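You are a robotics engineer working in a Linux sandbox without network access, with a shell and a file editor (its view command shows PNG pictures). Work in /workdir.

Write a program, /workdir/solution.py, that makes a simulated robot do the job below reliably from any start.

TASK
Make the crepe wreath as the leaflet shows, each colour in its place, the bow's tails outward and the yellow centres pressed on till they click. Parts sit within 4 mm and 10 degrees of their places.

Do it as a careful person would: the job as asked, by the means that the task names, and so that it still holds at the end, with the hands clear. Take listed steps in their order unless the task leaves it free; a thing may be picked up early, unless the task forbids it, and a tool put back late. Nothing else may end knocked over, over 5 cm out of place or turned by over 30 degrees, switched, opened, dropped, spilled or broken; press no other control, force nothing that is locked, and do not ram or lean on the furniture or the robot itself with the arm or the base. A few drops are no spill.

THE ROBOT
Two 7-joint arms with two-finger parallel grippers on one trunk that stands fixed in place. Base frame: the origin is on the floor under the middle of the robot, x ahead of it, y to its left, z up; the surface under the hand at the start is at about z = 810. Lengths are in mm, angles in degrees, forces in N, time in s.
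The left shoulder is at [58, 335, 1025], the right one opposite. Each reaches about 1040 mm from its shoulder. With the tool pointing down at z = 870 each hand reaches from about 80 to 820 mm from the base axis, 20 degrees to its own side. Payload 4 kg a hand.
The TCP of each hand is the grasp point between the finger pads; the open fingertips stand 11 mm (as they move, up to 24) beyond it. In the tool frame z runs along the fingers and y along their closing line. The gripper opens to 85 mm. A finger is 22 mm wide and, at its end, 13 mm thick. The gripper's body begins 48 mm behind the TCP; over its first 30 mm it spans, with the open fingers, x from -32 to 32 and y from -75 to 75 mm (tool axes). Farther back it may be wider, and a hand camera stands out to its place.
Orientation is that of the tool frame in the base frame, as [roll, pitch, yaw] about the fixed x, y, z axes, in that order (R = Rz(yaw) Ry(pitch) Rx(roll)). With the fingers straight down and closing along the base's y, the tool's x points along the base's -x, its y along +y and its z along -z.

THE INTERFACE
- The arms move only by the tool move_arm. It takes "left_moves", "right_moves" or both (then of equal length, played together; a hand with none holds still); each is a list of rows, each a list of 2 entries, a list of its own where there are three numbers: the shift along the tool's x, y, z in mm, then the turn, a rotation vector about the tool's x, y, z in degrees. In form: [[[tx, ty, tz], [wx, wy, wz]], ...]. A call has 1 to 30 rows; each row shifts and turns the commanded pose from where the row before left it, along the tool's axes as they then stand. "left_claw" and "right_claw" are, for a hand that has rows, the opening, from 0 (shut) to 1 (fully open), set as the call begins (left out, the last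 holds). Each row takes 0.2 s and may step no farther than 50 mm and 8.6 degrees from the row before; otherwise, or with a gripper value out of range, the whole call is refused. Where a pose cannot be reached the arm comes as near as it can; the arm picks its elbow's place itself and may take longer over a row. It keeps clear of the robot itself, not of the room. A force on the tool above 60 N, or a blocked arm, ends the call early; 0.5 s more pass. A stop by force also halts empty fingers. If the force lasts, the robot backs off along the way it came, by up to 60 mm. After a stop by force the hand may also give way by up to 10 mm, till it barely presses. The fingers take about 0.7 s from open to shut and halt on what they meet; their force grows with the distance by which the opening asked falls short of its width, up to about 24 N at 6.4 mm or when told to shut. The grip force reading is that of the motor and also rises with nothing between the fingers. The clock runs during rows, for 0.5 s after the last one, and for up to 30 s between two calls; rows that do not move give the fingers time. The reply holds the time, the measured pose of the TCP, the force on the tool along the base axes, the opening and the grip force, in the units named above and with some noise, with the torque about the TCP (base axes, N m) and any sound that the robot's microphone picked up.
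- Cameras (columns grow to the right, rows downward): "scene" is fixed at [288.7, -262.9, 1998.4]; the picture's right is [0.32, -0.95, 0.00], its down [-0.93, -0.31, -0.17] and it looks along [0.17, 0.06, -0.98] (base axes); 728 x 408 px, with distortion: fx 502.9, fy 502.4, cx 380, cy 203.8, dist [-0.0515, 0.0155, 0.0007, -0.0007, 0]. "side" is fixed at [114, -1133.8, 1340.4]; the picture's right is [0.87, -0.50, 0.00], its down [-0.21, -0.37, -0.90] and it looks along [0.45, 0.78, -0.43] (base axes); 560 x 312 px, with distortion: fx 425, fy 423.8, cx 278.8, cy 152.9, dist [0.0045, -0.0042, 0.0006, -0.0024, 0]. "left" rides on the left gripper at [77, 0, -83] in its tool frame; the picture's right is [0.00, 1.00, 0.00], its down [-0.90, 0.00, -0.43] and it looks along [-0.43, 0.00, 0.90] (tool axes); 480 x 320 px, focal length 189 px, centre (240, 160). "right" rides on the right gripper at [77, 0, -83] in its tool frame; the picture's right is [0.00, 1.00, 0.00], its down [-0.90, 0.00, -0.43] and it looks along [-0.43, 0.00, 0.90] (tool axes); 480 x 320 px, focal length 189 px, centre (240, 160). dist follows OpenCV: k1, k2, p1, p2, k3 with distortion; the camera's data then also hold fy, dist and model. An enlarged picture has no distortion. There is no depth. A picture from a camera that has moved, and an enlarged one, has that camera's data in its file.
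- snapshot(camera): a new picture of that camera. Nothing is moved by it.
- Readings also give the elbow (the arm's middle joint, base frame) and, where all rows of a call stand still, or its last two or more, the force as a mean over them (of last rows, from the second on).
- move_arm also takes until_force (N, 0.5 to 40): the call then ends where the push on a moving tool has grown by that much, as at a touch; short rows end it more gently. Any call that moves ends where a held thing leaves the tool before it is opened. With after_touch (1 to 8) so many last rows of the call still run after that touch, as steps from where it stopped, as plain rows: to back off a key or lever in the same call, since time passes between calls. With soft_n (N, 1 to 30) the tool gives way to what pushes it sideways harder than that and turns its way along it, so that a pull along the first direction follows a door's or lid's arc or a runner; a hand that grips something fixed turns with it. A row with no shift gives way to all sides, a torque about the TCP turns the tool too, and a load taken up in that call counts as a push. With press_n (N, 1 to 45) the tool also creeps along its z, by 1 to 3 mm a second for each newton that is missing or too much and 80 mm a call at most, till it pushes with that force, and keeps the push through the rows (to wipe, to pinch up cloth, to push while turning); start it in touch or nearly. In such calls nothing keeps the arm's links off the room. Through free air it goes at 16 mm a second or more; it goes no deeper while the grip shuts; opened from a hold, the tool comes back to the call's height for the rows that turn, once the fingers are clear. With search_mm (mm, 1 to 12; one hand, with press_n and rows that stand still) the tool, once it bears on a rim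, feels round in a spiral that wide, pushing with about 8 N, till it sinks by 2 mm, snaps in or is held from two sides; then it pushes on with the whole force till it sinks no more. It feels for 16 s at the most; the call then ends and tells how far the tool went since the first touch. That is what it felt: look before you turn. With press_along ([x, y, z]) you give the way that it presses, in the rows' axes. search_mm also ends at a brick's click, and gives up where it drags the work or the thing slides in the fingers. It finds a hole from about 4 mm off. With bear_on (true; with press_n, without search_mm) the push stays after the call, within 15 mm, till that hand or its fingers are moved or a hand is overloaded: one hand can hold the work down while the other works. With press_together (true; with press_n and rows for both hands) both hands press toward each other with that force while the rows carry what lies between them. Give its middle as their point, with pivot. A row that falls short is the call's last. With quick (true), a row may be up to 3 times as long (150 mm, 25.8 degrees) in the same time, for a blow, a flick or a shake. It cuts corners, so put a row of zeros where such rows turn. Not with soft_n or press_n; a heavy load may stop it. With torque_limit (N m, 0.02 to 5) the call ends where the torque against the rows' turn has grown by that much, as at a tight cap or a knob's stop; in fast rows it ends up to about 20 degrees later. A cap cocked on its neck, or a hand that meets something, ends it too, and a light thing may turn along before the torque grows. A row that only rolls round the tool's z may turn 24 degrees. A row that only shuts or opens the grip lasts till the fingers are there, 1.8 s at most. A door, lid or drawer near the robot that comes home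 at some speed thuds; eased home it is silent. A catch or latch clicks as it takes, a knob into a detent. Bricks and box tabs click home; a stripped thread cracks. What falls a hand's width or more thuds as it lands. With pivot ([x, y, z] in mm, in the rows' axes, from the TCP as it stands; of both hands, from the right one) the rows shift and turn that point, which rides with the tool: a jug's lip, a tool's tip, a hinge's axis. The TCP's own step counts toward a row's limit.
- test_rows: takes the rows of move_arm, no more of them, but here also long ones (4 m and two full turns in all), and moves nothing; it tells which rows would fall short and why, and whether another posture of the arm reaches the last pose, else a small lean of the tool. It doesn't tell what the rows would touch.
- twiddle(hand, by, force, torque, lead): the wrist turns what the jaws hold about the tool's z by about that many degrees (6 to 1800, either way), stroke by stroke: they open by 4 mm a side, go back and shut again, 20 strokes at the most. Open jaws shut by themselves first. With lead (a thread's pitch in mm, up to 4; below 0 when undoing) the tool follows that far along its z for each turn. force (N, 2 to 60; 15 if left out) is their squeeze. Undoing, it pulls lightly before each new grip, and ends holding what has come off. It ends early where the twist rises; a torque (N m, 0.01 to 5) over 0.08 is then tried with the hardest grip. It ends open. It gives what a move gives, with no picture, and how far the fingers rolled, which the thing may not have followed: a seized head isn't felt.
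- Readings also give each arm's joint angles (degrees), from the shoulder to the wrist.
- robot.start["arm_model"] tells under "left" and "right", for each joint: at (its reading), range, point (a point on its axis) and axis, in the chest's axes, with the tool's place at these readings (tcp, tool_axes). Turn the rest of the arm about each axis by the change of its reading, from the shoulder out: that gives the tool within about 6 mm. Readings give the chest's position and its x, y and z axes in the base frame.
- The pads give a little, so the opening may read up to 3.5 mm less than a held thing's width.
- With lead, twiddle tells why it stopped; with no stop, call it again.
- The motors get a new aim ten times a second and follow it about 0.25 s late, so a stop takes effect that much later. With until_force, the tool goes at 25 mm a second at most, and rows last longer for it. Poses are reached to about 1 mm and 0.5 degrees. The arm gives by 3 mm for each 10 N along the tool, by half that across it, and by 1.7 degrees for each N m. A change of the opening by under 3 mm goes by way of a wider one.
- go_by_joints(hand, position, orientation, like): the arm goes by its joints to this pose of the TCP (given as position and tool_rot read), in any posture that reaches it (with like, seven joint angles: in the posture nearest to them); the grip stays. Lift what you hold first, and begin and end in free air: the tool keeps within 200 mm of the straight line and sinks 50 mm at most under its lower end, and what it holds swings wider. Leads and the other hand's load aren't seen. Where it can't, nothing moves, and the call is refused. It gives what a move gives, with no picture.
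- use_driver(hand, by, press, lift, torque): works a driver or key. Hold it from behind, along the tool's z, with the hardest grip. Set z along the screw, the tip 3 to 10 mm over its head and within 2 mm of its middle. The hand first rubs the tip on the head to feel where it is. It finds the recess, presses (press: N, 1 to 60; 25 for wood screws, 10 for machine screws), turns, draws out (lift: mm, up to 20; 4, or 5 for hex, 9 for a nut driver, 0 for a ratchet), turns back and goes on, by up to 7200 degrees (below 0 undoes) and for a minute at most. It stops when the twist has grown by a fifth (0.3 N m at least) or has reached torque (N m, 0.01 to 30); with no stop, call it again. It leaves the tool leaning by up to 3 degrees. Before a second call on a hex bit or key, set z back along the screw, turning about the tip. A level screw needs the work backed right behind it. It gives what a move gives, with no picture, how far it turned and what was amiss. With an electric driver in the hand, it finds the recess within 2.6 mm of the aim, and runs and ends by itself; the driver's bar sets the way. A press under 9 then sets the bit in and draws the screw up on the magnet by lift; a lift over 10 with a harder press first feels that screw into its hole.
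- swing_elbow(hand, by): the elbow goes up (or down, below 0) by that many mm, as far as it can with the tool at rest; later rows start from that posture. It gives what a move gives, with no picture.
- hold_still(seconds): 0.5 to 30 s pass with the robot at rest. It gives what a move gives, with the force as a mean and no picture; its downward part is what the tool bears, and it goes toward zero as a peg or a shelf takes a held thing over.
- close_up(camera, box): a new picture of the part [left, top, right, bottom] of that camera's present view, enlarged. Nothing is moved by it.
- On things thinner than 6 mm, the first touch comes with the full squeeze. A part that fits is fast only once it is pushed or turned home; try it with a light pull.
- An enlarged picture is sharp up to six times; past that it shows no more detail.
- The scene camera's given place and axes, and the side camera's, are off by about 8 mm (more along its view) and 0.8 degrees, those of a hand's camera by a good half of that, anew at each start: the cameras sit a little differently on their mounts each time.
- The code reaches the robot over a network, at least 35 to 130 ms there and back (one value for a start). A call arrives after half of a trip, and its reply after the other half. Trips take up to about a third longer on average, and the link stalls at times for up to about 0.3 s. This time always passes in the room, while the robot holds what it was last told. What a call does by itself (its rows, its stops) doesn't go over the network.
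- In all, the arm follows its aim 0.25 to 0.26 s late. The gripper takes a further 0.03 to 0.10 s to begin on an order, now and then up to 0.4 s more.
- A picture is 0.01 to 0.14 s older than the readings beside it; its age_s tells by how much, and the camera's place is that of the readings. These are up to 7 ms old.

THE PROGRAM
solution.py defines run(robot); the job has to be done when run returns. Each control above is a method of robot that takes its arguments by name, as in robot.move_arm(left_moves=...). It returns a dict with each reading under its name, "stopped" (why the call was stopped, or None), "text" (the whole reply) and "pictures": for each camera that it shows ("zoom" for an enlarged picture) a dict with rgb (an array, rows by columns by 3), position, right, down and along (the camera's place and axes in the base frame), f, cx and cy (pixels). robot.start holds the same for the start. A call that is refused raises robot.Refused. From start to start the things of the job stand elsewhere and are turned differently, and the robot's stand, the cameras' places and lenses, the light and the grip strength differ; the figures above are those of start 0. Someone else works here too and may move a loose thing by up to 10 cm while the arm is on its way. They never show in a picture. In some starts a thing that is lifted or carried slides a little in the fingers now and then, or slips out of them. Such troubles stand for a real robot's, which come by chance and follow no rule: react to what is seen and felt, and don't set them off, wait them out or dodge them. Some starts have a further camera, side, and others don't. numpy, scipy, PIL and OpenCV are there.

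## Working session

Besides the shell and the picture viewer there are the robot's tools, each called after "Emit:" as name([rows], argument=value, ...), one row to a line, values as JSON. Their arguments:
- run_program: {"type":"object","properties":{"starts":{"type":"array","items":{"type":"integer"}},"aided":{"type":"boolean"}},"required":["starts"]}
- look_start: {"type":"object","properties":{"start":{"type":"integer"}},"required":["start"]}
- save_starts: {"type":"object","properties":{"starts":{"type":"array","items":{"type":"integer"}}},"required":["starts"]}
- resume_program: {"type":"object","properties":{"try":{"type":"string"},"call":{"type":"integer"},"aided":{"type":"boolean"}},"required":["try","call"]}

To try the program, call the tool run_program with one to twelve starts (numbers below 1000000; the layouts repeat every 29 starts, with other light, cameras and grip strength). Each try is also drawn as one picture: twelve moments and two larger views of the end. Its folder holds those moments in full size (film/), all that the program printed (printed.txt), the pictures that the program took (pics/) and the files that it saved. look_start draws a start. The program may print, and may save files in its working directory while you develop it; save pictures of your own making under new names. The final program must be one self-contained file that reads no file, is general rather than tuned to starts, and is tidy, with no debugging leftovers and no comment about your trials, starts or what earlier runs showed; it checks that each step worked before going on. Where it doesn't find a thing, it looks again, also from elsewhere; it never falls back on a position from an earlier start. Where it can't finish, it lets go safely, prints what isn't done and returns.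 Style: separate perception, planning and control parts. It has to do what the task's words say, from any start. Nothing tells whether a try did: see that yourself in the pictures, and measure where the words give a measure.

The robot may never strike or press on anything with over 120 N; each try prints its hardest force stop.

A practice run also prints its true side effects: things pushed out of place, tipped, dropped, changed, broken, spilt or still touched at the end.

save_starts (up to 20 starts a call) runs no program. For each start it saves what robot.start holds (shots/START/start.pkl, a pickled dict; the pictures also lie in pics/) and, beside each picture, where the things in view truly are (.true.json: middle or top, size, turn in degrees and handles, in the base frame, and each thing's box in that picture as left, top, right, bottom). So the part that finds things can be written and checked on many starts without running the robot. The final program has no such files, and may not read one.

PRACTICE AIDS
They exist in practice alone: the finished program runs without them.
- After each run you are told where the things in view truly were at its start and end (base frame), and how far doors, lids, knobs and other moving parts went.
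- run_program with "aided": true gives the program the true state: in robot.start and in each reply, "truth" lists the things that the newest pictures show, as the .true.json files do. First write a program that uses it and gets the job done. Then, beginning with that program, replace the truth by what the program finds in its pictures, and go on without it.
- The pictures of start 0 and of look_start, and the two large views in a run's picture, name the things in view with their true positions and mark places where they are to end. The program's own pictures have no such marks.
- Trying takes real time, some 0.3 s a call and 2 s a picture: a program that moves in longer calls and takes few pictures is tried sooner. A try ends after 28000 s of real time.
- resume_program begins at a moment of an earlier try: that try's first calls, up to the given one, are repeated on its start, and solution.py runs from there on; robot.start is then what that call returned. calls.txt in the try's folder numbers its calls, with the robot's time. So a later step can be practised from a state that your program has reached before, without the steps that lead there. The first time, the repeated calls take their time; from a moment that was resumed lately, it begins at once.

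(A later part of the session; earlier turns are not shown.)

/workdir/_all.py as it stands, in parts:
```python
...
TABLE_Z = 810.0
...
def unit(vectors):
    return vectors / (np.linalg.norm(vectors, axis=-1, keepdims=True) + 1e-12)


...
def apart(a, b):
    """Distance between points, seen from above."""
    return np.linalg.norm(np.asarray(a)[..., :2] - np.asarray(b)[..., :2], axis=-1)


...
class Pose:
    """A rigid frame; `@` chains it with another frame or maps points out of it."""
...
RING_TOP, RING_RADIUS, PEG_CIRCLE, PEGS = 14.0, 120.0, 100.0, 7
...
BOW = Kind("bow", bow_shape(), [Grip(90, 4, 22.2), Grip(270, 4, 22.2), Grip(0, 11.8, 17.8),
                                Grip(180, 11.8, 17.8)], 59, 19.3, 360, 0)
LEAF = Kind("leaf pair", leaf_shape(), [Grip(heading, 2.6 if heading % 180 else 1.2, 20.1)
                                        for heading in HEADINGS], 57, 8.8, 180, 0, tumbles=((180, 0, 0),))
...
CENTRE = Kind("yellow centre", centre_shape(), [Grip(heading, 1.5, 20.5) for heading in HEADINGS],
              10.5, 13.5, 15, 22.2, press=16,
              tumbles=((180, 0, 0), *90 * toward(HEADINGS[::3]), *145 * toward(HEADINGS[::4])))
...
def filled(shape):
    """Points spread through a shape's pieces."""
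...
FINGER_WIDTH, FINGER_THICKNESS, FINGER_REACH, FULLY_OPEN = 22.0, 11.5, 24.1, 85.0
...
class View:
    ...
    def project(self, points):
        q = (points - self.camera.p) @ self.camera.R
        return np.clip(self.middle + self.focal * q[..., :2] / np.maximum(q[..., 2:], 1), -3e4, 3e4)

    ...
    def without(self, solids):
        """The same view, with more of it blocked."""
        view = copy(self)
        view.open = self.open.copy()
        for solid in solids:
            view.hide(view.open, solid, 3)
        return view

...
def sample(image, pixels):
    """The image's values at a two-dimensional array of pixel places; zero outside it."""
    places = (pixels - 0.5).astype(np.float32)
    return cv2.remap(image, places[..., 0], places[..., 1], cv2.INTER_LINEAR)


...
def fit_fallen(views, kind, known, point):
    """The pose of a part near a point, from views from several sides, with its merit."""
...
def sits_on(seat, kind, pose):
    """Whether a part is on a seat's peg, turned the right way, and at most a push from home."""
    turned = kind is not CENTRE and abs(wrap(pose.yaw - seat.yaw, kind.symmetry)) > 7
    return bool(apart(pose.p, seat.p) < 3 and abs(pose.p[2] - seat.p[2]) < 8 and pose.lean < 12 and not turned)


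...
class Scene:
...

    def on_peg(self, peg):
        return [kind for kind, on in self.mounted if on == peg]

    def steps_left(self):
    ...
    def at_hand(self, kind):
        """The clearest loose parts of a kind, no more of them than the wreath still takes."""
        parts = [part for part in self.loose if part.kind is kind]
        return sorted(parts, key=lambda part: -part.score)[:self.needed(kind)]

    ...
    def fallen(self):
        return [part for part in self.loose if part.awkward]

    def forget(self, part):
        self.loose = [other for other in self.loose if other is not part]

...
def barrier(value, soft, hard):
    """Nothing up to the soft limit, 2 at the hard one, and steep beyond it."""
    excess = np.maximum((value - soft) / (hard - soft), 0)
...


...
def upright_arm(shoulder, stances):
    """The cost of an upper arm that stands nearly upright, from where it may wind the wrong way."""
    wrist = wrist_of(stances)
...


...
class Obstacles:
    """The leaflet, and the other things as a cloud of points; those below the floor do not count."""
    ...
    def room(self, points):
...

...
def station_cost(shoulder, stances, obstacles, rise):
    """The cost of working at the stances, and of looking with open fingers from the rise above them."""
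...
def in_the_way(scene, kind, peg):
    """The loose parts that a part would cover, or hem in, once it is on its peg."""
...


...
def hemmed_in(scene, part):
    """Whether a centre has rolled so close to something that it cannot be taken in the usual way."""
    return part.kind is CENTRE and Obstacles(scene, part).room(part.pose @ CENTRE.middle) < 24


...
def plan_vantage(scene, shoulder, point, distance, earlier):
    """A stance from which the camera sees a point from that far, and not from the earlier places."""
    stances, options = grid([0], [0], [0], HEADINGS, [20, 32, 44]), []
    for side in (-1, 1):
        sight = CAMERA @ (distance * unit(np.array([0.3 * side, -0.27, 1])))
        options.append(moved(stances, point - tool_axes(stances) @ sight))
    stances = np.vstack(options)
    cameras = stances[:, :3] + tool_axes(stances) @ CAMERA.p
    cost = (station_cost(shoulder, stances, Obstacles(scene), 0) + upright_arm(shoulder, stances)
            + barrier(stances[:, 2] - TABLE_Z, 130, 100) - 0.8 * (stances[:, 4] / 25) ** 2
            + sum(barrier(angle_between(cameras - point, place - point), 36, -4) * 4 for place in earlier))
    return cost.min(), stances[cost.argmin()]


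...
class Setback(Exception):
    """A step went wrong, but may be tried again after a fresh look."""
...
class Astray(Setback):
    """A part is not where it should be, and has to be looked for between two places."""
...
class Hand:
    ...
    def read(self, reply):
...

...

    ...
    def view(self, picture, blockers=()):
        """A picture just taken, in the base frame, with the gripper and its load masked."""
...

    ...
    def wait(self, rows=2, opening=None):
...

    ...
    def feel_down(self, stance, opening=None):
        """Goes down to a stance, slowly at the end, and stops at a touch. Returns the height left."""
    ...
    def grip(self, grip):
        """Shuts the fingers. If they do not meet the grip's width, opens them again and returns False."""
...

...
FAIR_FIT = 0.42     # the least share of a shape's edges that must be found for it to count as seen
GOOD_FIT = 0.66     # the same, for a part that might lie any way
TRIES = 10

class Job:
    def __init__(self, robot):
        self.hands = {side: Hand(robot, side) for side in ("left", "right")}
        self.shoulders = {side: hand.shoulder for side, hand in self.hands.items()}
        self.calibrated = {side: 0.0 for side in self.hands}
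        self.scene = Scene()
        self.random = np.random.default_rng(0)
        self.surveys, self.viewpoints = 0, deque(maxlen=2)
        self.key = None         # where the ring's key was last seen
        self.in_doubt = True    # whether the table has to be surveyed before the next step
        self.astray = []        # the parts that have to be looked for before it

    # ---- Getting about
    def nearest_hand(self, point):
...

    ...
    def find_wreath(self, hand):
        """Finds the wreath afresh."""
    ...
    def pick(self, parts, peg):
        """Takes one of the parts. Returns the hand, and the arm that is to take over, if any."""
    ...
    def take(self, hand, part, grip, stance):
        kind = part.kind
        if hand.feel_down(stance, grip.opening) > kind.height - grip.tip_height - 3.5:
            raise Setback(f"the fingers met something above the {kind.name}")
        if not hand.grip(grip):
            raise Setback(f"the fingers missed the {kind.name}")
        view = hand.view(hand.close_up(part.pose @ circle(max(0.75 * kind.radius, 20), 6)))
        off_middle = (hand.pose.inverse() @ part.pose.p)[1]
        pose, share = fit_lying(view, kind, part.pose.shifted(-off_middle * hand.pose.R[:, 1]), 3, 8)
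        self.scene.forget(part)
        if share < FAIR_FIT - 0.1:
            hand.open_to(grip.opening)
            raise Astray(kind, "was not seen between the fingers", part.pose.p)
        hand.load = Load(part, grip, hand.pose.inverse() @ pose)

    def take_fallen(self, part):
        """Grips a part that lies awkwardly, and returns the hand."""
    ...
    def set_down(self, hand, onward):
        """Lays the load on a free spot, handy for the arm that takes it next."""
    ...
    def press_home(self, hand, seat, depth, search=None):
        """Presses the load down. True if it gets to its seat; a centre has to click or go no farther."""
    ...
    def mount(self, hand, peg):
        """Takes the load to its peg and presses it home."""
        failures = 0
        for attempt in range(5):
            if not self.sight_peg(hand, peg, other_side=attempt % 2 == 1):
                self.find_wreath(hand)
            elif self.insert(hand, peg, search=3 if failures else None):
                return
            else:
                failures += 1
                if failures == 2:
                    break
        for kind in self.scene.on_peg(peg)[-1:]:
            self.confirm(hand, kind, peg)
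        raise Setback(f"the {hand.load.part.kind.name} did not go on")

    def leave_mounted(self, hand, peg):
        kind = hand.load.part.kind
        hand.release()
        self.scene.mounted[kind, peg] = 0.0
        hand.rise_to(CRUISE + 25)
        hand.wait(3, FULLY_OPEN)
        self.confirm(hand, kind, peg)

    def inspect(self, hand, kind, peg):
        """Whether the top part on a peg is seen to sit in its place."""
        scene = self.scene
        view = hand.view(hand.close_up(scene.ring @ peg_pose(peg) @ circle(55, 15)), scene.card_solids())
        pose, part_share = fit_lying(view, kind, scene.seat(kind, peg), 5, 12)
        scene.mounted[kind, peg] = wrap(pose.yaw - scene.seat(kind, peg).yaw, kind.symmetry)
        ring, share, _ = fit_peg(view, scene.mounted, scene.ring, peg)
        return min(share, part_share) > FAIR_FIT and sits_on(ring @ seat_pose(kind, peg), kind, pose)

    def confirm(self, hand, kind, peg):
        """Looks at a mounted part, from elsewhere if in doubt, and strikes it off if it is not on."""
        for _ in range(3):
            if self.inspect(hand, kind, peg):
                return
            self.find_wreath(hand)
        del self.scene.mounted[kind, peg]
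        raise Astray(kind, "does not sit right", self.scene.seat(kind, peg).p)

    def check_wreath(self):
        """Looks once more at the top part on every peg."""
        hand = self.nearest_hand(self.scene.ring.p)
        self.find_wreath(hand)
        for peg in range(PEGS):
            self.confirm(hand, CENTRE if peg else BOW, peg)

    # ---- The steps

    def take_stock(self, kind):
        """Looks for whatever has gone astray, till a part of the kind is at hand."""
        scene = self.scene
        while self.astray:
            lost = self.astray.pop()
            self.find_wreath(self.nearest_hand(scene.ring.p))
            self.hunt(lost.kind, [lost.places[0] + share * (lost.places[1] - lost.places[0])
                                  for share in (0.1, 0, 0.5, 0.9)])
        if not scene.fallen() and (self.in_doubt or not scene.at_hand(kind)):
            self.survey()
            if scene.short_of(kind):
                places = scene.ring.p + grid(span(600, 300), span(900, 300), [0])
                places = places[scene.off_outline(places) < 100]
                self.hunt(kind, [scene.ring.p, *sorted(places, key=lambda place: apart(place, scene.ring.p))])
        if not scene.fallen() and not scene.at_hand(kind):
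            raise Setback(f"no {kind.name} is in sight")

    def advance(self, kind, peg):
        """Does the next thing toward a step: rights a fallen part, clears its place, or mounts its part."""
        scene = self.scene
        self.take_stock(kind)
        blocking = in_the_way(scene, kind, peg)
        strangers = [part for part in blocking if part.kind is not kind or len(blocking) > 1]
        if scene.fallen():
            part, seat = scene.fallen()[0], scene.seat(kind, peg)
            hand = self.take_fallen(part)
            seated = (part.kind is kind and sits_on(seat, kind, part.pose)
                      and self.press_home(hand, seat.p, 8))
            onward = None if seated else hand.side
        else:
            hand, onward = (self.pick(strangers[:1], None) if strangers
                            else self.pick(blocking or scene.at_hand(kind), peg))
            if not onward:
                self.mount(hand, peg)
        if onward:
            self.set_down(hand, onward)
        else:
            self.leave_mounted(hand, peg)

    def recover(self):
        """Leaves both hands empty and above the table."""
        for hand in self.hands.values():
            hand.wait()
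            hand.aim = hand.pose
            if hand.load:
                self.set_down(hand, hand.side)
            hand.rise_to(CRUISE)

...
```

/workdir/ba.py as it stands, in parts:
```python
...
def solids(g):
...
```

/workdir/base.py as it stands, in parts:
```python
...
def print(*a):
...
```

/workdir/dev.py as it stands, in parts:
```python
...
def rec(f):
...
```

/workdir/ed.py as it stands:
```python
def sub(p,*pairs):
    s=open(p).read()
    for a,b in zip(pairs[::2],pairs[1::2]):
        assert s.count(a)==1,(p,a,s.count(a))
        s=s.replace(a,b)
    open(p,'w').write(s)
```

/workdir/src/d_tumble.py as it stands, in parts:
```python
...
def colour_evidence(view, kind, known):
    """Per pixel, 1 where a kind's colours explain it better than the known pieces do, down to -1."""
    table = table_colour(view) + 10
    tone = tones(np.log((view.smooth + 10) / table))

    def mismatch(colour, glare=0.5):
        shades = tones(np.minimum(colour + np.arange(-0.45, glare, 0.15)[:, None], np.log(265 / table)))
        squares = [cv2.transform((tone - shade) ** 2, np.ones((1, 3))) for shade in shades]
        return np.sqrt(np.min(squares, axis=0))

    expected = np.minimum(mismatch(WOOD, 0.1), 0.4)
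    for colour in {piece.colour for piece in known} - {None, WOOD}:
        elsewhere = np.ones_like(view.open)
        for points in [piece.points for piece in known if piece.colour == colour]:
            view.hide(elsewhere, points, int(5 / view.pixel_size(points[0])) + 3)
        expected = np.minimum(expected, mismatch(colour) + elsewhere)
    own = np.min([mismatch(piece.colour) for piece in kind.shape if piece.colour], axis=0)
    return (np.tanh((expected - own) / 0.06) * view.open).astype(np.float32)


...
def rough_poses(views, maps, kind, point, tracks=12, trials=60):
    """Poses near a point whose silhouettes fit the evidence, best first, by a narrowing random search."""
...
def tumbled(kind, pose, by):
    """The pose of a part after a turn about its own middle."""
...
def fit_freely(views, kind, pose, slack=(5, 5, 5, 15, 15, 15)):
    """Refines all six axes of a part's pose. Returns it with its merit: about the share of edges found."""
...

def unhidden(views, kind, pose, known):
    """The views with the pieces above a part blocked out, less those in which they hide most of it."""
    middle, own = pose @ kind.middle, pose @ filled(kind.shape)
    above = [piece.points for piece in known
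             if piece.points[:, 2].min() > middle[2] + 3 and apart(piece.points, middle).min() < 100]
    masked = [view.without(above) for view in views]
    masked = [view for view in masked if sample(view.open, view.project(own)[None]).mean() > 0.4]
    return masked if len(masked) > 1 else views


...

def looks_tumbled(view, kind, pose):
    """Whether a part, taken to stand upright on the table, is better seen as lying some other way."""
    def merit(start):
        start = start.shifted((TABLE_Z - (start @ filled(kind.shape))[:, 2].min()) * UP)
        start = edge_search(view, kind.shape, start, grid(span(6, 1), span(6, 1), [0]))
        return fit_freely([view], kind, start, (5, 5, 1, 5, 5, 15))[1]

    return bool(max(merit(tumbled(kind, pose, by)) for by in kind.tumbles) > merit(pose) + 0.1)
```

View /workdir/m.png

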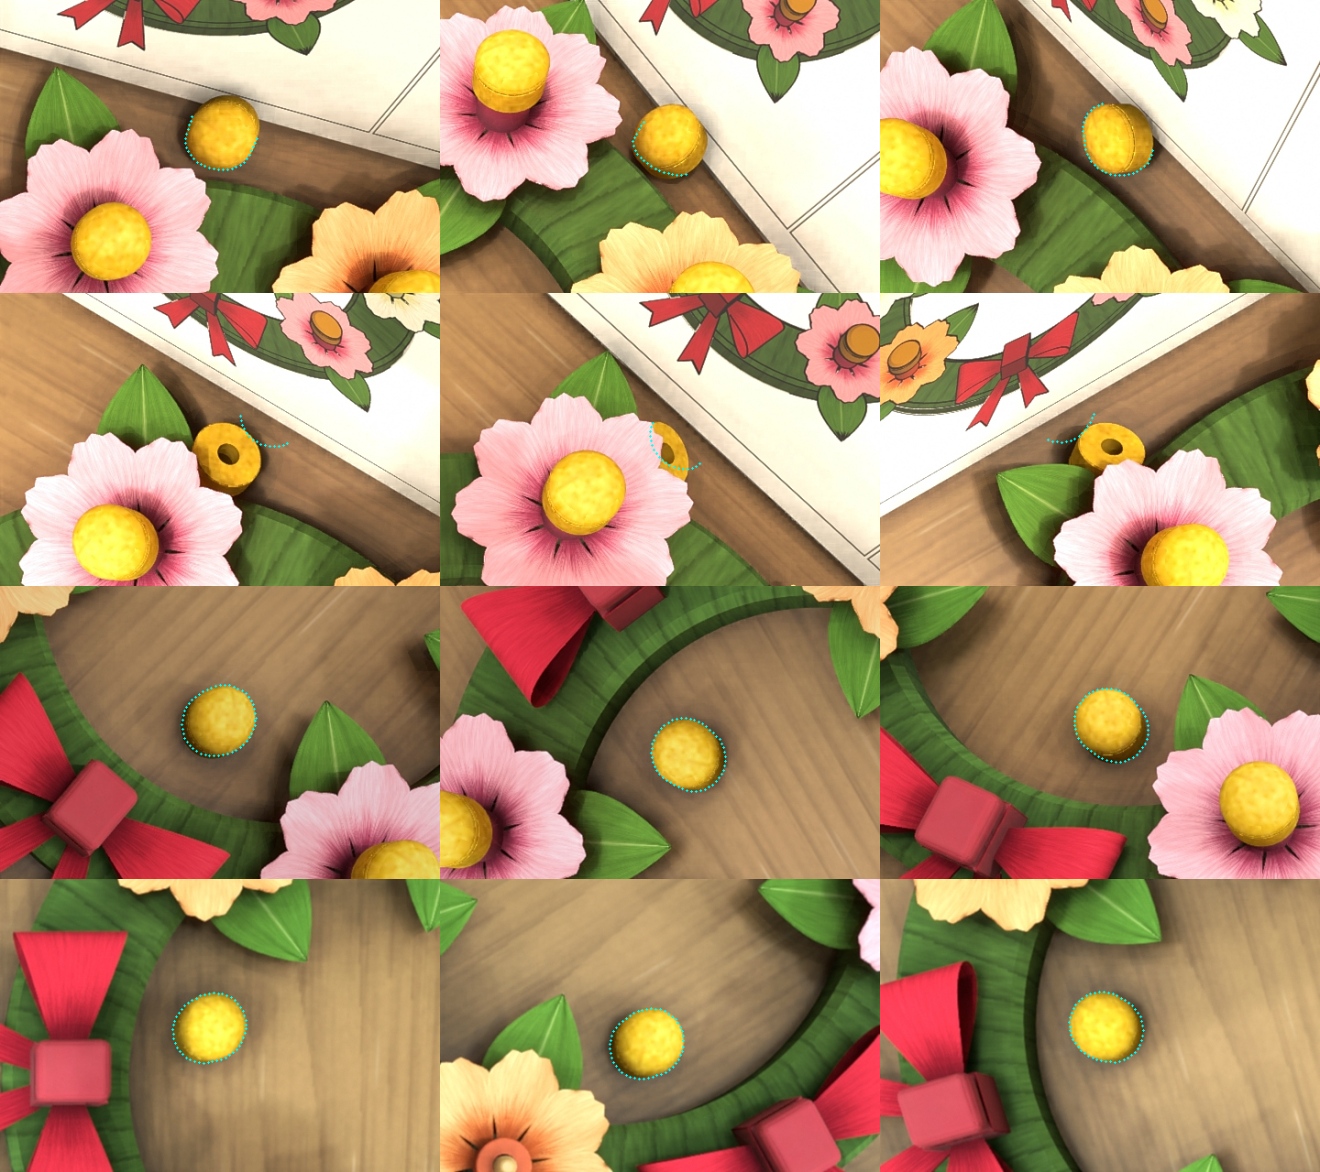

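```bash
cd /workdir; python - <<'E'
from ed import sub
sub('src/f_plan.py','''    """Whether a centre has rolled so close to something that it cannot be taken in the usual way."""
    return part.kind is CENTRE and Obstacles(scene, part).room(part.pose @ CENTRE.middle) < 24''',
'''    """Whether a part has come so close to something that it cannot be taken in the usual way."""
    return Obstacles(scene, part).room(part.pose @ part.kind.middle) < 34''',
'''    cost = (station_cost(shoulder, stances, Obstacles(scene), 0) + upright_arm(shoulder, stances)
''','''    obstacles = Obstacles(scene)
    sight_lines = point + unit(cameras - point)[:, None] * np.arange(8, 45, 4)[:, None]
    cost = (station_cost(shoulder, stances, obstacles, 0) + upright_arm(shoulder, stances)
            + 2 * barrier(obstacles.tree.query(sight_lines)[0].min(1), 12, 0)
''')
sub('src/h_job.py','''        if hand.feel_down(stance, grip.opening) > kind.height - grip.tip_height - 3.5:
            raise Setback(f"the fingers met something above the {kind.name}")
        if not hand.grip(grip):
            raise Setback(f"the fingers missed the {kind.name}")
''','''        self.scene.forget(part)
        if hand.feel_down(stance, grip.opening) > kind.height - grip.tip_height - 3.5 or not hand.grip(grip):
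            raise Astray(kind, "was missed by the fingers", part.pose.p)
''','''3, 8)
        self.scene.forget(part)
''','''3, 8)
''')
E
cat > t18.py <<'E'
from dev import *
import _all
def ev(view, kind, known):
    e=_ce(view,kind,known)
    free=view.without([p.points for p in known[2:] if p.points[:,2].min()>TABLE_Z+12]).open
    return np.where(free>0,e,np.maximum(e,-float(sys.argv[1]))).astype(np.float32)
_ce=_all.colour_evidence; _all.colour_evidence=ev
for spec in sys.argv[2:]:
  for f in sorted(glob.glob(f'runs/{spec}*_fit_fallen.pkl')):
    a,r,t=rec(f)
    if r[1]>0.7: continue
    p,m=fit_fallen(*a)
    print(f[5:-15],a[1].name[:3],'old %.2f lean %.0f'%(r[1],r[0].lean),(r[0]@a[1].middle).round(0),'new %.2f lean %.0f'%(m,p.lean),(p@a[1].middle).round(0),flush=True)
E
(timeout 500 python t18.py 0.0 '021_start13/v2' '021_start23/v' '021_start13/v30' > a.txt &) ; timeout 500 python t18.py 0.3 '021_start13/v2' '021_start23/v' '021_start13/v30' > b.txt; sleep 3; cat a.txt; echo; cat b.txt
```

```text
021_start13/v236 yel old 0.62 lean 3 [ 574. -188.  821.] new 1.15 lean 161 [ 573. -188.  818.]
021_start13/v276 yel old 0.08 lean 85 [ 752. -197.  844.] new 1.18 lean 146 [ 721. -202.  819.]
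021_start13/v278 yel old 0.07 lean 90 [ 748. -198.  801.] new 0.33 lean 16 [ 721. -201.  826.]
021_start13/v281 yel old 0.45 lean 16 [ 744. -203.  807.] new 1.23 lean 147 [ 721. -202.  819.]
021_start13/v289 yel old 0.08 lean 154 [ 757. -205.  822.] new 1.18 lean 146 [ 721. -202.  818.]

021_start13/v236 yel old 0.62 lean 3 [ 574. -188.  821.] new 1.16 lean 161 [ 573. -188.  818.]
021_start13/v276 yel old 0.08 lean 85 [ 752. -197.  844.] new 0.08 lean 85 [ 752. -197.  844.]
021_start13/v278 yel old 0.07 lean 90 [ 748. -198.  801.] new 0.68 lean 167 [ 725. -203.  818.]
021_start13/v281 yel old 0.45 lean 16 [ 744. -203.  807.] new 0.69 lean 170 [ 725. -204.  820.]
021_start13/v289 yel old 0.08 lean 154 [ 757. -205.  822.] new 1.18 lean 146 [ 721. -202.  818.]
021_start23/v219 yel old 0.56 lean 22 [ 549. -231.  817.] new 0.61 lean 17 [ 549. -231.  817.]
```

```bash
cd /workdir; python - <<'E'
from ed import sub
sub('src/d_tumble.py','''    """Per pixel, 1 where a kind's colours explain it better than the known pieces do, down to -1."""''',
'''    """Per pixel, 1 where a kind's colours explain it better than the known pieces do, down to -1.

    A piece that stands clear of the table may cover the part, and so does not count against it.
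    """''','''    return (np.tanh((expected - own) / 0.06) * view.open).astype(np.float32)''',
'''    bare = view.without([piece.points for piece in known if piece.points[:, 2].min() > TABLE_Z + 12]).open
    return (np.tanh((expected - own) / 0.06).clip(min=-1.0 * bare) * view.open).astype(np.float32)''')
E
cat > t17.py <<'E'
from dev import *
fs=sorted(glob.glob('runs/01[68]*/v*_fit_fallen.pkl')+glob.glob('runs/021*/v*_fit_fallen.pkl'));n=0;last=None
for i,f in enumerate(fs):
    if i%2!=int(sys.argv[1]): continue
    a,r,t=rec(f)
    mid=r[0]@a[1].middle
    if a[1] is CENTRE and mid[2]<823 and i%10>1: continue
    p,m=fit_fallen(*a);n+=1
    if m<r[1]-0.05 or abs(p.lean-r[0].lean)>8 or np.linalg.norm(p@a[1].middle-mid)>1.5: print(f[5:-15],a[1].name[:3],'old %.2f lean %.0f'%(r[1],r[0].lean),mid.round(0),'new %.2f lean %.0f'%(m,p.lean),(p@a[1].middle).round(0),flush=True)
print('n',n)
E
export OMP_NUM_THREADS=1 OPENBLAS_NUM_THREADS=1; (timeout 550 python t17.py 0 > a.txt &) ; sleep 2; timeout 550 python t17.py 1 > b.txt; sleep 5; cat a.txt b.txt
```

```text
018_start23/v301 yel old 0.58 lean 74 [ 478. -167.  818.] new 0.86 lean 1 [ 477. -170.  817.]
018_start23/v351 yel old 0.57 lean 74 [ 478. -167.  819.] new 0.63 lean 39 [ 476. -171.  818.]
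021_start13/v276 yel old 0.08 lean 85 [ 752. -197.  844.] new 1.18 lean 146 [ 721. -202.  819.]
021_start13/v281 yel old 0.45 lean 16 [ 744. -203.  807.] new 1.23 lean 147 [ 721. -202.  819.]
021_start13/v311 yel old 0.19 lean 171 [ 760. -221.  857.] new 0.53 lean 153 [ 720. -201.  822.]
021_start13/v367 yel old 0.07 lean 180 [ 761. -206.  845.] new 0.42 lean 114 [ 719. -202.  826.]
021_start13/v423 yel old 0.25 lean 129 [ 759. -213.  837.] new 0.38 lean 149 [ 716. -198.  835.]
021_start18/v203 yel old 0.69 lean 14 [ 548. -127.  816.] new 0.84 lean 2 [ 548. -127.  815.]
016_start2/v170 yel old 0.84 lean 67 [ 609. -125.  848.] new 0.47 lean 50 [ 607. -125.  847.]
016_start27/v213 yel old 0.68 lean 14 [ 581. -152.  855.] new 0.99 lean 0 [ 581. -152.  854.]
018_start22/v196 yel old 1.20 lean 179 [ 535. -305.  816.] new 0.87 lean 0 [ 535. -305.  820.]
018_start23/v303 yel old 0.54 lean 74 [ 478. -167.  819.] new 0.82 lean 2 [ 477. -170.  817.]
018_start23/v353 yel old 0.58 lean 78 [ 478. -168.  818.] new 0.88 lean 2 [ 477. -170.  817.]
021_start13/v289 yel old 0.08 lean 154 [ 757. -205.  822.] new 1.18 lean 146 [ 721. -202.  818.]
021_start13/v437 yel old 0.14 lean 80 [ 751. -192.  805.] new 0.36 lean 85 [ 713. -199.  836.]
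```

```bash
cd /workdir; python - <<'E'
from ed import sub
sub('src/d_tumble.py','''    """Per pixel, 1 where a kind's colours explain it better than the known pieces do, down to -1.

    A piece that stands clear of the table may cover the part, and so does not count against it.
    """''','''    """Per pixel, 1 where a kind's colours explain it better than the known pieces do, down to -1."""''',
'''    bare = view.without([piece.points for piece in known if piece.points[:, 2].min() > TABLE_Z + 12]).open
    return (np.tanh((expected - own) / 0.06).clip(min=-1.0 * bare) * view.open).astype(np.float32)''',
'''    return (np.tanh((expected - own) / 0.06) * view.open).astype(np.float32)''')
s=open('src/d_tumble.py').read()
a=s.index('def unhidden');b=s.index('def looks_tumbled')
s=s[:a]+'''def pieces_over(known, point):
    """The known pieces near a point and higher than it, as solids."""
    return [piece.points for piece in known
            if piece.points[:, 2].min() > point[2] + 3 and apart(piece.points, point).min() < 80]


def unhidden(views, kind, pose, known):
    """The views with the pieces over a part blocked out, less those in which they hide most of it."""
    own = pose @ filled(kind.shape)
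    masked = [view.without(pieces_over(known, pose @ kind.middle)) for view in views]
    masked = [view for view in masked if sample(view.open, view.project(own)[None]).mean() > 0.4]
    return masked if len(masked) > 1 else views


def best_fit(views, kind, rough):
    """The best that edges make of some rough poses, each taken any way up, with its merit."""
    def polish(pose):
        pose, merit = fit_freely(views, kind, pose)
        alone = [fit_freely([view], kind, pose, np.repeat([0.5, 0.01], 3))[1] for view in views]
        return pose, (merit + np.mean(alone)) / 2

    if kind is LEAF:
        rough = [tumbled(kind, pose, (roll, 0, 0)) for pose in rough[:2] for roll in (-18, 0, 18)]
    if kind is CENTRE:
        rough = [Pose(rough[0] @ kind.middle - kind.middle), rough[0]]
    starts = [tumbled(kind, pose, by) for pose in rough for by in ((0, 0, 0), *kind.tumbles)]
    fits = sorted((fit_freely(views, kind, start) for start in starts), key=lambda fit: -fit[1])
    return max((polish(pose) for pose, _ in fits[:8]), key=lambda fit: fit[1])


def fit_fallen(views, kind, known, point):
    """The pose of a part near a point, on or under the known pieces, from several views; with its merit."""
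    covers = pieces_over(known, np.r_[point[:2], TABLE_Z + 9])
    on_top = [colour_evidence(view, kind, known) for view in views]
    under = [evidence * view.without(covers).open for view, evidence in zip(views, on_top)]
    guesses = [rough_poses(views, maps, kind, point)[:4] for maps in [on_top] + [under] * bool(covers)]
    return max((best_fit(unhidden(views, kind, rough[0], known), kind, rough) for rough in guesses),
               key=lambda fit: fit[1])


'''+s[b:]
open('src/d_tumble.py','w').write(s)
E
cat > t19.py <<'E'
from dev import *
import time
for spec in sys.argv[1:]:
  for f in sorted(glob.glob(f'runs/{spec}*_fit_fallen.pkl')):
    a,r,t=rec(f);t0=time.time()
    p,m=fit_fallen(*a)
    print(f[5:-15],a[1].name[:3],'old %.2f lean %.0f'%(r[1],r[0].lean),(r[0]@a[1].middle).round(0),'new %.2f lean %.0f'%(m,p.lean),(p@a[1].middle).round(0),'%.0fs'%(time.time()-t0),flush=True)
E
export OMP_NUM_THREADS=1 OPENBLAS_NUM_THREADS=1; (timeout 500 python t19.py 021_start13/v{236,276,278,281,289,311,367} 021_start23/v219 > a.txt &) ; sleep 2; timeout 500 python t19.py 016_start2/v170 018_start22/v196 018_start23/v{301,351,319} 018_start13/v{351,353,355} 016_start27/v213 > b.txt; sleep 5; cat a.txt b.txt
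```

```text
021_start13/v236 yel old 0.62 lean 3 [ 574. -188.  821.] new 0.66 lean 171 [ 575. -190.  821.] 42s
021_start13/v276 yel old 0.08 lean 85 [ 752. -197.  844.] new 1.25 lean 146 [ 721. -202.  819.] 19s
021_start13/v278 yel old 0.07 lean 90 [ 748. -198.  801.] new 0.39 lean 32 [ 704. -204.  857.] 29s
021_start13/v281 yel old 0.45 lean 16 [ 744. -203.  807.] new 1.22 lean 147 [ 721. -202.  819.] 32s
021_start13/v289 yel old 0.08 lean 154 [ 757. -205.  822.] new 1.24 lean 146 [ 721. -202.  818.] 21s
021_start13/v311 yel old 0.19 lean 171 [ 760. -221.  857.] new 0.38 lean 78 [ 713. -197.  846.] 28s
021_start13/v367 yel old 0.07 lean 180 [ 761. -206.  845.] new 0.36 lean 142 [ 715. -196.  842.] 28s
021_start23/v219 yel old 0.56 lean 22 [ 549. -231.  817.] new 0.66 lean 16 [ 549. -231.  818.] 44s
016_start2/v170 yel old 0.84 lean 67 [ 609. -125.  848.] new 0.85 lean 67 [ 609. -125.  848.] 40s
018_start22/v196 yel old 1.20 lean 179 [ 535. -305.  816.] new 1.19 lean 179 [ 535. -305.  816.] 46s
018_start23/v301 yel old 0.58 lean 74 [ 478. -167.  818.] new 0.85 lean 4 [ 477. -170.  817.] 44s
018_start23/v351 yel old 0.57 lean 74 [ 478. -167.  819.] new 0.76 lean 7 [ 477. -170.  817.] 43s
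018_start23/v319 yel old 0.51 lean 75 [ 478. -167.  817.] new 0.88 lean 2 [ 477. -170.  817.] 41s
018_start13/v351 yel old 0.59 lean 92 [ 566. -274.  819.] new 0.60 lean 76 [ 564. -275.  819.] 38s
018_start13/v353 yel old 0.50 lean 81 [ 565. -274.  822.] new 0.53 lean 81 [ 564. -275.  818.] 34s
018_start13/v355 yel old 0.65 lean 85 [ 567. -274.  820.] new 0.64 lean 80 [ 565. -275.  817.] 30s
016_start27/v213 yel old 0.68 lean 14 [ 581. -152.  855.] new 0.70 lean 13 [ 581. -152.  855.] 31s
```

```bash
cd /workdir; python - <<'E'
from ed import sub
sub('src/d_tumble.py','''    under = [evidence * view.without(covers).open for view, evidence in zip(views, on_top)]
    guesses = [rough_poses(views, maps, kind, point)[:4] for maps in [on_top] + [under] * bool(covers)]
    return max((best_fit(unhidden(views, kind, rough[0], known), kind, rough) for rough in guesses),
               key=lambda fit: fit[1])
''','''    under = [np.where(view.without(covers).open, evidence, evidence.clip(min=0))
             for view, evidence in zip(views, on_top)]
    fits = []
    for maps in [on_top] + [under] * bool(covers):
        rough = rough_poses(views, maps, kind, point)[:4]
        fits.append(best_fit(unhidden(views, kind, rough[0], known), kind, rough))
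        if fits[0][1] > 0.9:
            break
    return max(fits, key=lambda fit: fit[1])
''')
E
export OMP_NUM_THREADS=1 OPENBLAS_NUM_THREADS=1; (timeout 500 python t19.py 021_start13/v{236,276,278,311,367} 021_start23/v219 > a.txt &) ; sleep 2; timeout 500 python t19.py 018_start23/v{301,351,319} 018_start13/v{351,353} 016_start27/v213 > b.txt; sleep 5; cat a.txt b.txt; grep -n "2510\|^24[5-9]\|^25[0-9][0-9]" runs/021_start22/log.txt | grep -v "  #" | cut -c1-150 | head -60
```

```text
021_start13/v236 yel old 0.62 lean 3 [ 574. -188.  821.] new 1.15 lean 161 [ 573. -188.  818.] 37s
021_start13/v276 yel old 0.08 lean 85 [ 752. -197.  844.] new 1.18 lean 146 [ 721. -202.  819.] 15s
021_start13/v278 yel old 0.07 lean 90 [ 748. -198.  801.] new 0.33 lean 16 [ 721. -201.  826.] 27s
021_start13/v311 yel old 0.19 lean 171 [ 760. -221.  857.] new 0.53 lean 153 [ 720. -201.  822.] 29s
021_start13/v367 yel old 0.07 lean 180 [ 761. -206.  845.] new 0.42 lean 114 [ 719. -202.  826.] 29s
021_start23/v219 yel old 0.56 lean 22 [ 549. -231.  817.] new 0.66 lean 16 [ 549. -231.  818.] 48s
018_start23/v301 yel old 0.58 lean 74 [ 478. -167.  818.] new 0.86 lean 1 [ 477. -170.  817.] 34s
018_start23/v351 yel old 0.57 lean 74 [ 478. -167.  819.] new 0.73 lean 7 [ 477. -169.  817.] 37s
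018_start23/v319 yel old 0.51 lean 75 [ 478. -167.  817.] new 0.67 lean 59 [ 475. -169.  818.] 49s
018_start13/v351 yel old 0.59 lean 92 [ 566. -274.  819.] new 0.73 lean 85 [ 567. -274.  820.] 42s
018_start13/v353 yel old 0.50 lean 81 [ 565. -274.  822.] new 0.53 lean 81 [ 564. -275.  818.] 44s
016_start27/v213 yel old 0.68 lean 14 [ 581. -152.  855.] new 0.99 lean 0 [ 581. -152.  854.] 40s
214:248 < press_home True
215:248 < insert True
1610:2451 < press_home True
1611:2451 < insert True
1615:2455 > confirm (right yellow centre 6) 
1616:2455 > inspect (right yellow centre 6) 
1617:2455    v288 fit_lying ([ 485.3 -169.2  846.2] y130.2 1.00)
1618:2455    v289 fit_peg ([ 550.6 -245.4  810. ] y-178.0 0.46 0.96)
1619:2455 < inspect True
1620:2455 > check_wreath () 
1621:2455 > find_wreath (right) 
1623:2460    v290 spot_wreath (0.49 [ 551.7 -246.1  810. ] y180.0)
1624:2460    v291 fit_wreath ([ 550.4 -244.5  810. ] y-178.1 0.72)
1625:2460 > confirm (right bow 0) 
1626:2460 > inspect (right bow 0) 
1627:2460    v292 fit_lying ([ 450.4 -248.1  824. ] y-178.2 0.95)
1628:2460    v293 fit_peg ([ 550.4 -244.7  810. ] y-178.1 0.78 0.95)
1629:2460 < inspect True
1630:2460 > confirm (right yellow centre 1) 
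1631:2460 > inspect (right yellow centre 1) 
1632:2460    v294 fit_lying ([ 490.7 -324.8  846.2] y-126.7 0.87)
1633:2460    v295 fit_peg ([ 550.  -244.1  810. ] y-177.9 0.87 0.94)
1634:2460 < inspect True
1635:2460 > confirm (right yellow centre 2) 
1636:2460 > inspect (right yellow centre 2) 
1637:2460    v296 fit_lying ([ 575.8 -341.2  846.2] y-75.3 0.84)
1638:2460    v297 fit_peg ([ 549.7 -243.9  810. ] y-177.8 0.71 0.88)
1639:2460 < inspect True
1640:2460 > confirm (right yellow centre 3) 
1641:2460 > inspect (right yellow centre 3) 
1642:2460    v298 fit_lying ([ 641.6 -284.8  846.2] y-23.8 0.83)
1643:2460    v299 fit_peg ([ 550.5 -243.3  810. ] y-178.6 0.33 0.72)
1644:2460 < inspect False
1645:2460 > find_wreath (right) 
1647:2472    v300 spot_wreath (0.62 [ 550.  -247.6  810. ] y180.0)
1648:2472    v301 fit_wreath ([ 550.1 -244.3  810. ] y-178.0 0.73)
1649:2472 > inspect (right yellow centre 3) 
1650:2472    v302 fit_lying ([ 641.7 -284.9  846.2] y-23.7 0.96)
1651:2472    v303 fit_peg ([ 550.  -244.9  810. ] y-177.9 0.46 0.29)
1652:2472 < inspect True
1653:2472 > confirm (right yellow centre 4) 
1654:2472 > inspect (right yellow centre 4) 
1655:2472    v304 fit_lying ([ 639.  -198.4  846.2] y27.7 1.00)
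1656:2472    v305 fit_peg ([ 549.5 -243.   810. ] y-179.2 0.41 0.51)
1657:2472 < inspect False
1658:2472 > find_wreath (right) 
1660:2485    v306 spot_wreath (0.60 [ 550.2 -245.9  810. ] y180.0)
1661:2485    v307 fit_wreath ([ 550.7 -245.6  810. ] y-178.0 0.74)
1662:2485 > inspect (right yellow centre 4) 
1663:2485    v308 fit_lying ([ 639.4 -198.7  846.2] y27.7 1.00)
1664:2485    v309 fit_peg ([ 550.7 -244.9  810. ] y-178.2 0.41 0.50)
1665:2485 < inspect False
1666:2485 > find_wreath (right) 
1668:2500    v310 spot_wreath (0.49 [ 552.3 -248.2  810. ] y180.0)
1669:2500    v311 fit_wreath ([ 550.5 -245.5  810. ] y-178.1 0.74)
1670:2500 > inspect (right yellow centre 4) 
1671:2500    v312 fit_lying ([ 640.6 -199.8  846.2] y27.6 0.87)
1672:2500    v313 fit_peg ([ 550.4 -244.5  810. ] y-178.9 0.36 0.43)
1673:2500 < inspect False
1674:2500 > find_wreath (right) 
```

```bash
cd /workdir; python - <<'E'
from ed import sub
sub('src/h_job.py','''        """Looks once more at the top part on every peg."""
        hand = self.nearest_hand(self.scene.ring.p)
        self.find_wreath(hand)
        for peg in range(PEGS):
            self.confirm(hand, CENTRE if peg else BOW, peg)
''','''        """Looks once more at the top part on every peg."""
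        hand = self.nearest_hand(self.scene.ring.p)
        self.find_wreath(hand)
        for peg in range(PEGS):
            self.confirm(hand, peg)
        self.jostled = False
''','''    def confirm(self, hand, kind, peg):
        """Looks at a mounted part, from elsewhere if in doubt, and strikes it off if it is not on."""
        for _ in range(3):
''','''    def confirm(self, hand, peg):
        """Looks at a peg's top part, from elsewhere if in doubt, and strikes it off if it is not on."""
        kind = self.scene.top_of(peg)
        if kind is None:
            return
        for _ in range(3):
''','''        for kind in self.scene.on_peg(peg)[-1:]:
            self.confirm(hand, kind, peg)
''','''        self.confirm(hand, peg)
''','''        hand.wait(3, FULLY_OPEN)
        self.confirm(hand, kind, peg)''','''        hand.wait(3, FULLY_OPEN)
        self.confirm(hand, peg)''',
'''        return min(share, part_share) > FAIR_FIT and sits_on(''','''        return min(share + 0.12, part_share) > FAIR_FIT and sits_on(''',
'''        self.astray = []        # the parts that have to be looked for before it
''','''        self.jostled = False    # whether the wreath has to be checked before it
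        self.astray = []        # the parts that have to be looked for before it
''','''        if not scene.fallen() and (self.in_doubt''','''        if not scene.fallen() and self.jostled:
            self.check_wreath()
        if not scene.fallen() and (self.in_doubt''','TRIES = 10','TRIES = 14')
s=open('src/h_job.py').read()
a=s.index('    def advance(');b=s.index('    def recover(')
s=s[:a]+'''    def rescue(self, part, kind, peg):
        """Presses a fallen part home if it has landed on the step's peg, or else lays it on the table."""
        seat = self.scene.seat(kind, peg)
        self.jostled |= bool(apart(part.pose.p, self.scene.ring.p) < 200)
        hand = self.take_fallen(part)
        if part.kind is kind and sits_on(seat, kind, part.pose) and self.press_home(hand, seat.p, 8):
            self.leave_mounted(hand, peg)
        else:
            self.set_down(hand, hand.side)

    def advance(self, kind, peg):
        """Does the next thing toward a step: rights a fallen part, clears the peg, or mounts the part."""
        scene = self.scene
        self.take_stock(kind)
        if scene.fallen():
            self.rescue(scene.fallen()[0], kind, peg)
            return
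        blocking = in_the_way(scene, kind, peg)
        strangers = [part for part in blocking if part.kind is not kind or len(blocking) > 1]
        if strangers:
            hand, onward = self.pick(strangers[:1], None)
        else:
            hand, onward = self.pick(blocking or scene.at_hand(kind), peg)
        if onward:
            self.set_down(hand, onward)
        else:
            self.mount(hand, peg)
            self.leave_mounted(hand, peg)

'''+s[b:]
open('src/h_job.py','w').write(s)
sub('src/e_scene.py','''    def on_peg(self, peg):
        return [kind for kind, on in self.mounted if on == peg]
''','''    def top_of(self, peg):
        return next((kind for kind, on in reversed(self.mounted) if on == peg), None)
''')
E
grep -n "on_peg" src/*; awk '{ if (length($0)>110) print FILENAME": "FNR": "length($0) }' src/*.py; python -m pyflakes _all.py 2>&1 | head; python --version
```

```text
src/e_scene.py: 24: 111
src/f_plan.py: 281: 112
src/g_hand.py: 53: 112
src/g_hand.py: 151: 111
src/g_hand.py: 164: 113
src/g_hand.py: 237: 114
python3.13: No module named pyflakes
Python 3.13.15
```

```bash
cd /workdir; ls; wc -l src/*; cat build.sh; ls runs | tail -20
```

```text
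_all.py
a.txt
b.txt
ba.pkl
ba.py
ba2.pkl
ba2.py
base.py
base2.py
blk.py
build.sh
col.py
dev.py
devtail.py
droptail.py
dry.py
e1.py
e2.py
e3.py
ed.py
fall_l.pkl
fall_lbwop.pkl
fall_y.pkl
fallen.py
fing.pkl
fing.py
fliptail.py
fv.py
geo.py
holetail.py
js.py
js2.py
lay.py
m.png
m2.png
meas.py
mont.py
mounts.pkl
mounts.py
pics
rough.pkl
runs
scene0.pkl
scene14.pkl
scene15.pkl
scene17.pkl
scene21.pkl
scene24.pkl
scene26.pkl
scene3.pkl
scene8.pkl
scene9.pkl
shots
solution.py
src
src_v1
src_v2
src_v3
start0
stats.py
t1.py
t10.py
t11.py
t12.py
t13.py
t14.py
t15.py
t16.py
t17.py
t18.py
t19.py
t2.py
t3.py
t4.py
t5.py
t6.py
t7.py
t8.py
t9.py
tr.py
tri.py
tune.py
tune2.py
vis.py
wind.py
  129 src/a_common.py
  261 src/b_shapes.py
  184 src/c_view.py
  106 src/d_spot.py
  145 src/d_tumble.py
  192 src/e_scene.py
  404 src/f_plan.py
  243 src/g_hand.py
  495 src/h_job.py
 2159 total
#!/bin/bash
# build.sh final | build.sh dev ['{"y":0.2}' most seed]
cd /workdir; cat src/[a-y]_*.py > solution.py
if [ "$1" != final ]; then echo >> solution.py; echo '_TRACED="advance confirm survey find_wreath find_key hunt locate pick examine take take_fallen drag_out set_down sight_peg sight_load insert press_home mount inspect recover withdraw check_wreath"' >> solution.py
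echo "_FORCE, _MOST, _SEED, _PRESET = ${2:-None}, ${3:-6}, ${4:-0}, ${5:-0}" >> solution.py; cat devtail.py >> solution.py; fi
python -c "import solution" && wc -l solution.py
016_start7
017_start7
018_start0
018_start13
018_start18
018_start22
018_start23
018_start7
019_start200
019_start201
020_start0
020_start13
020_start23
020_start7
021_start0
021_start13
021_start18
021_start22
021_start23
021_start7
```

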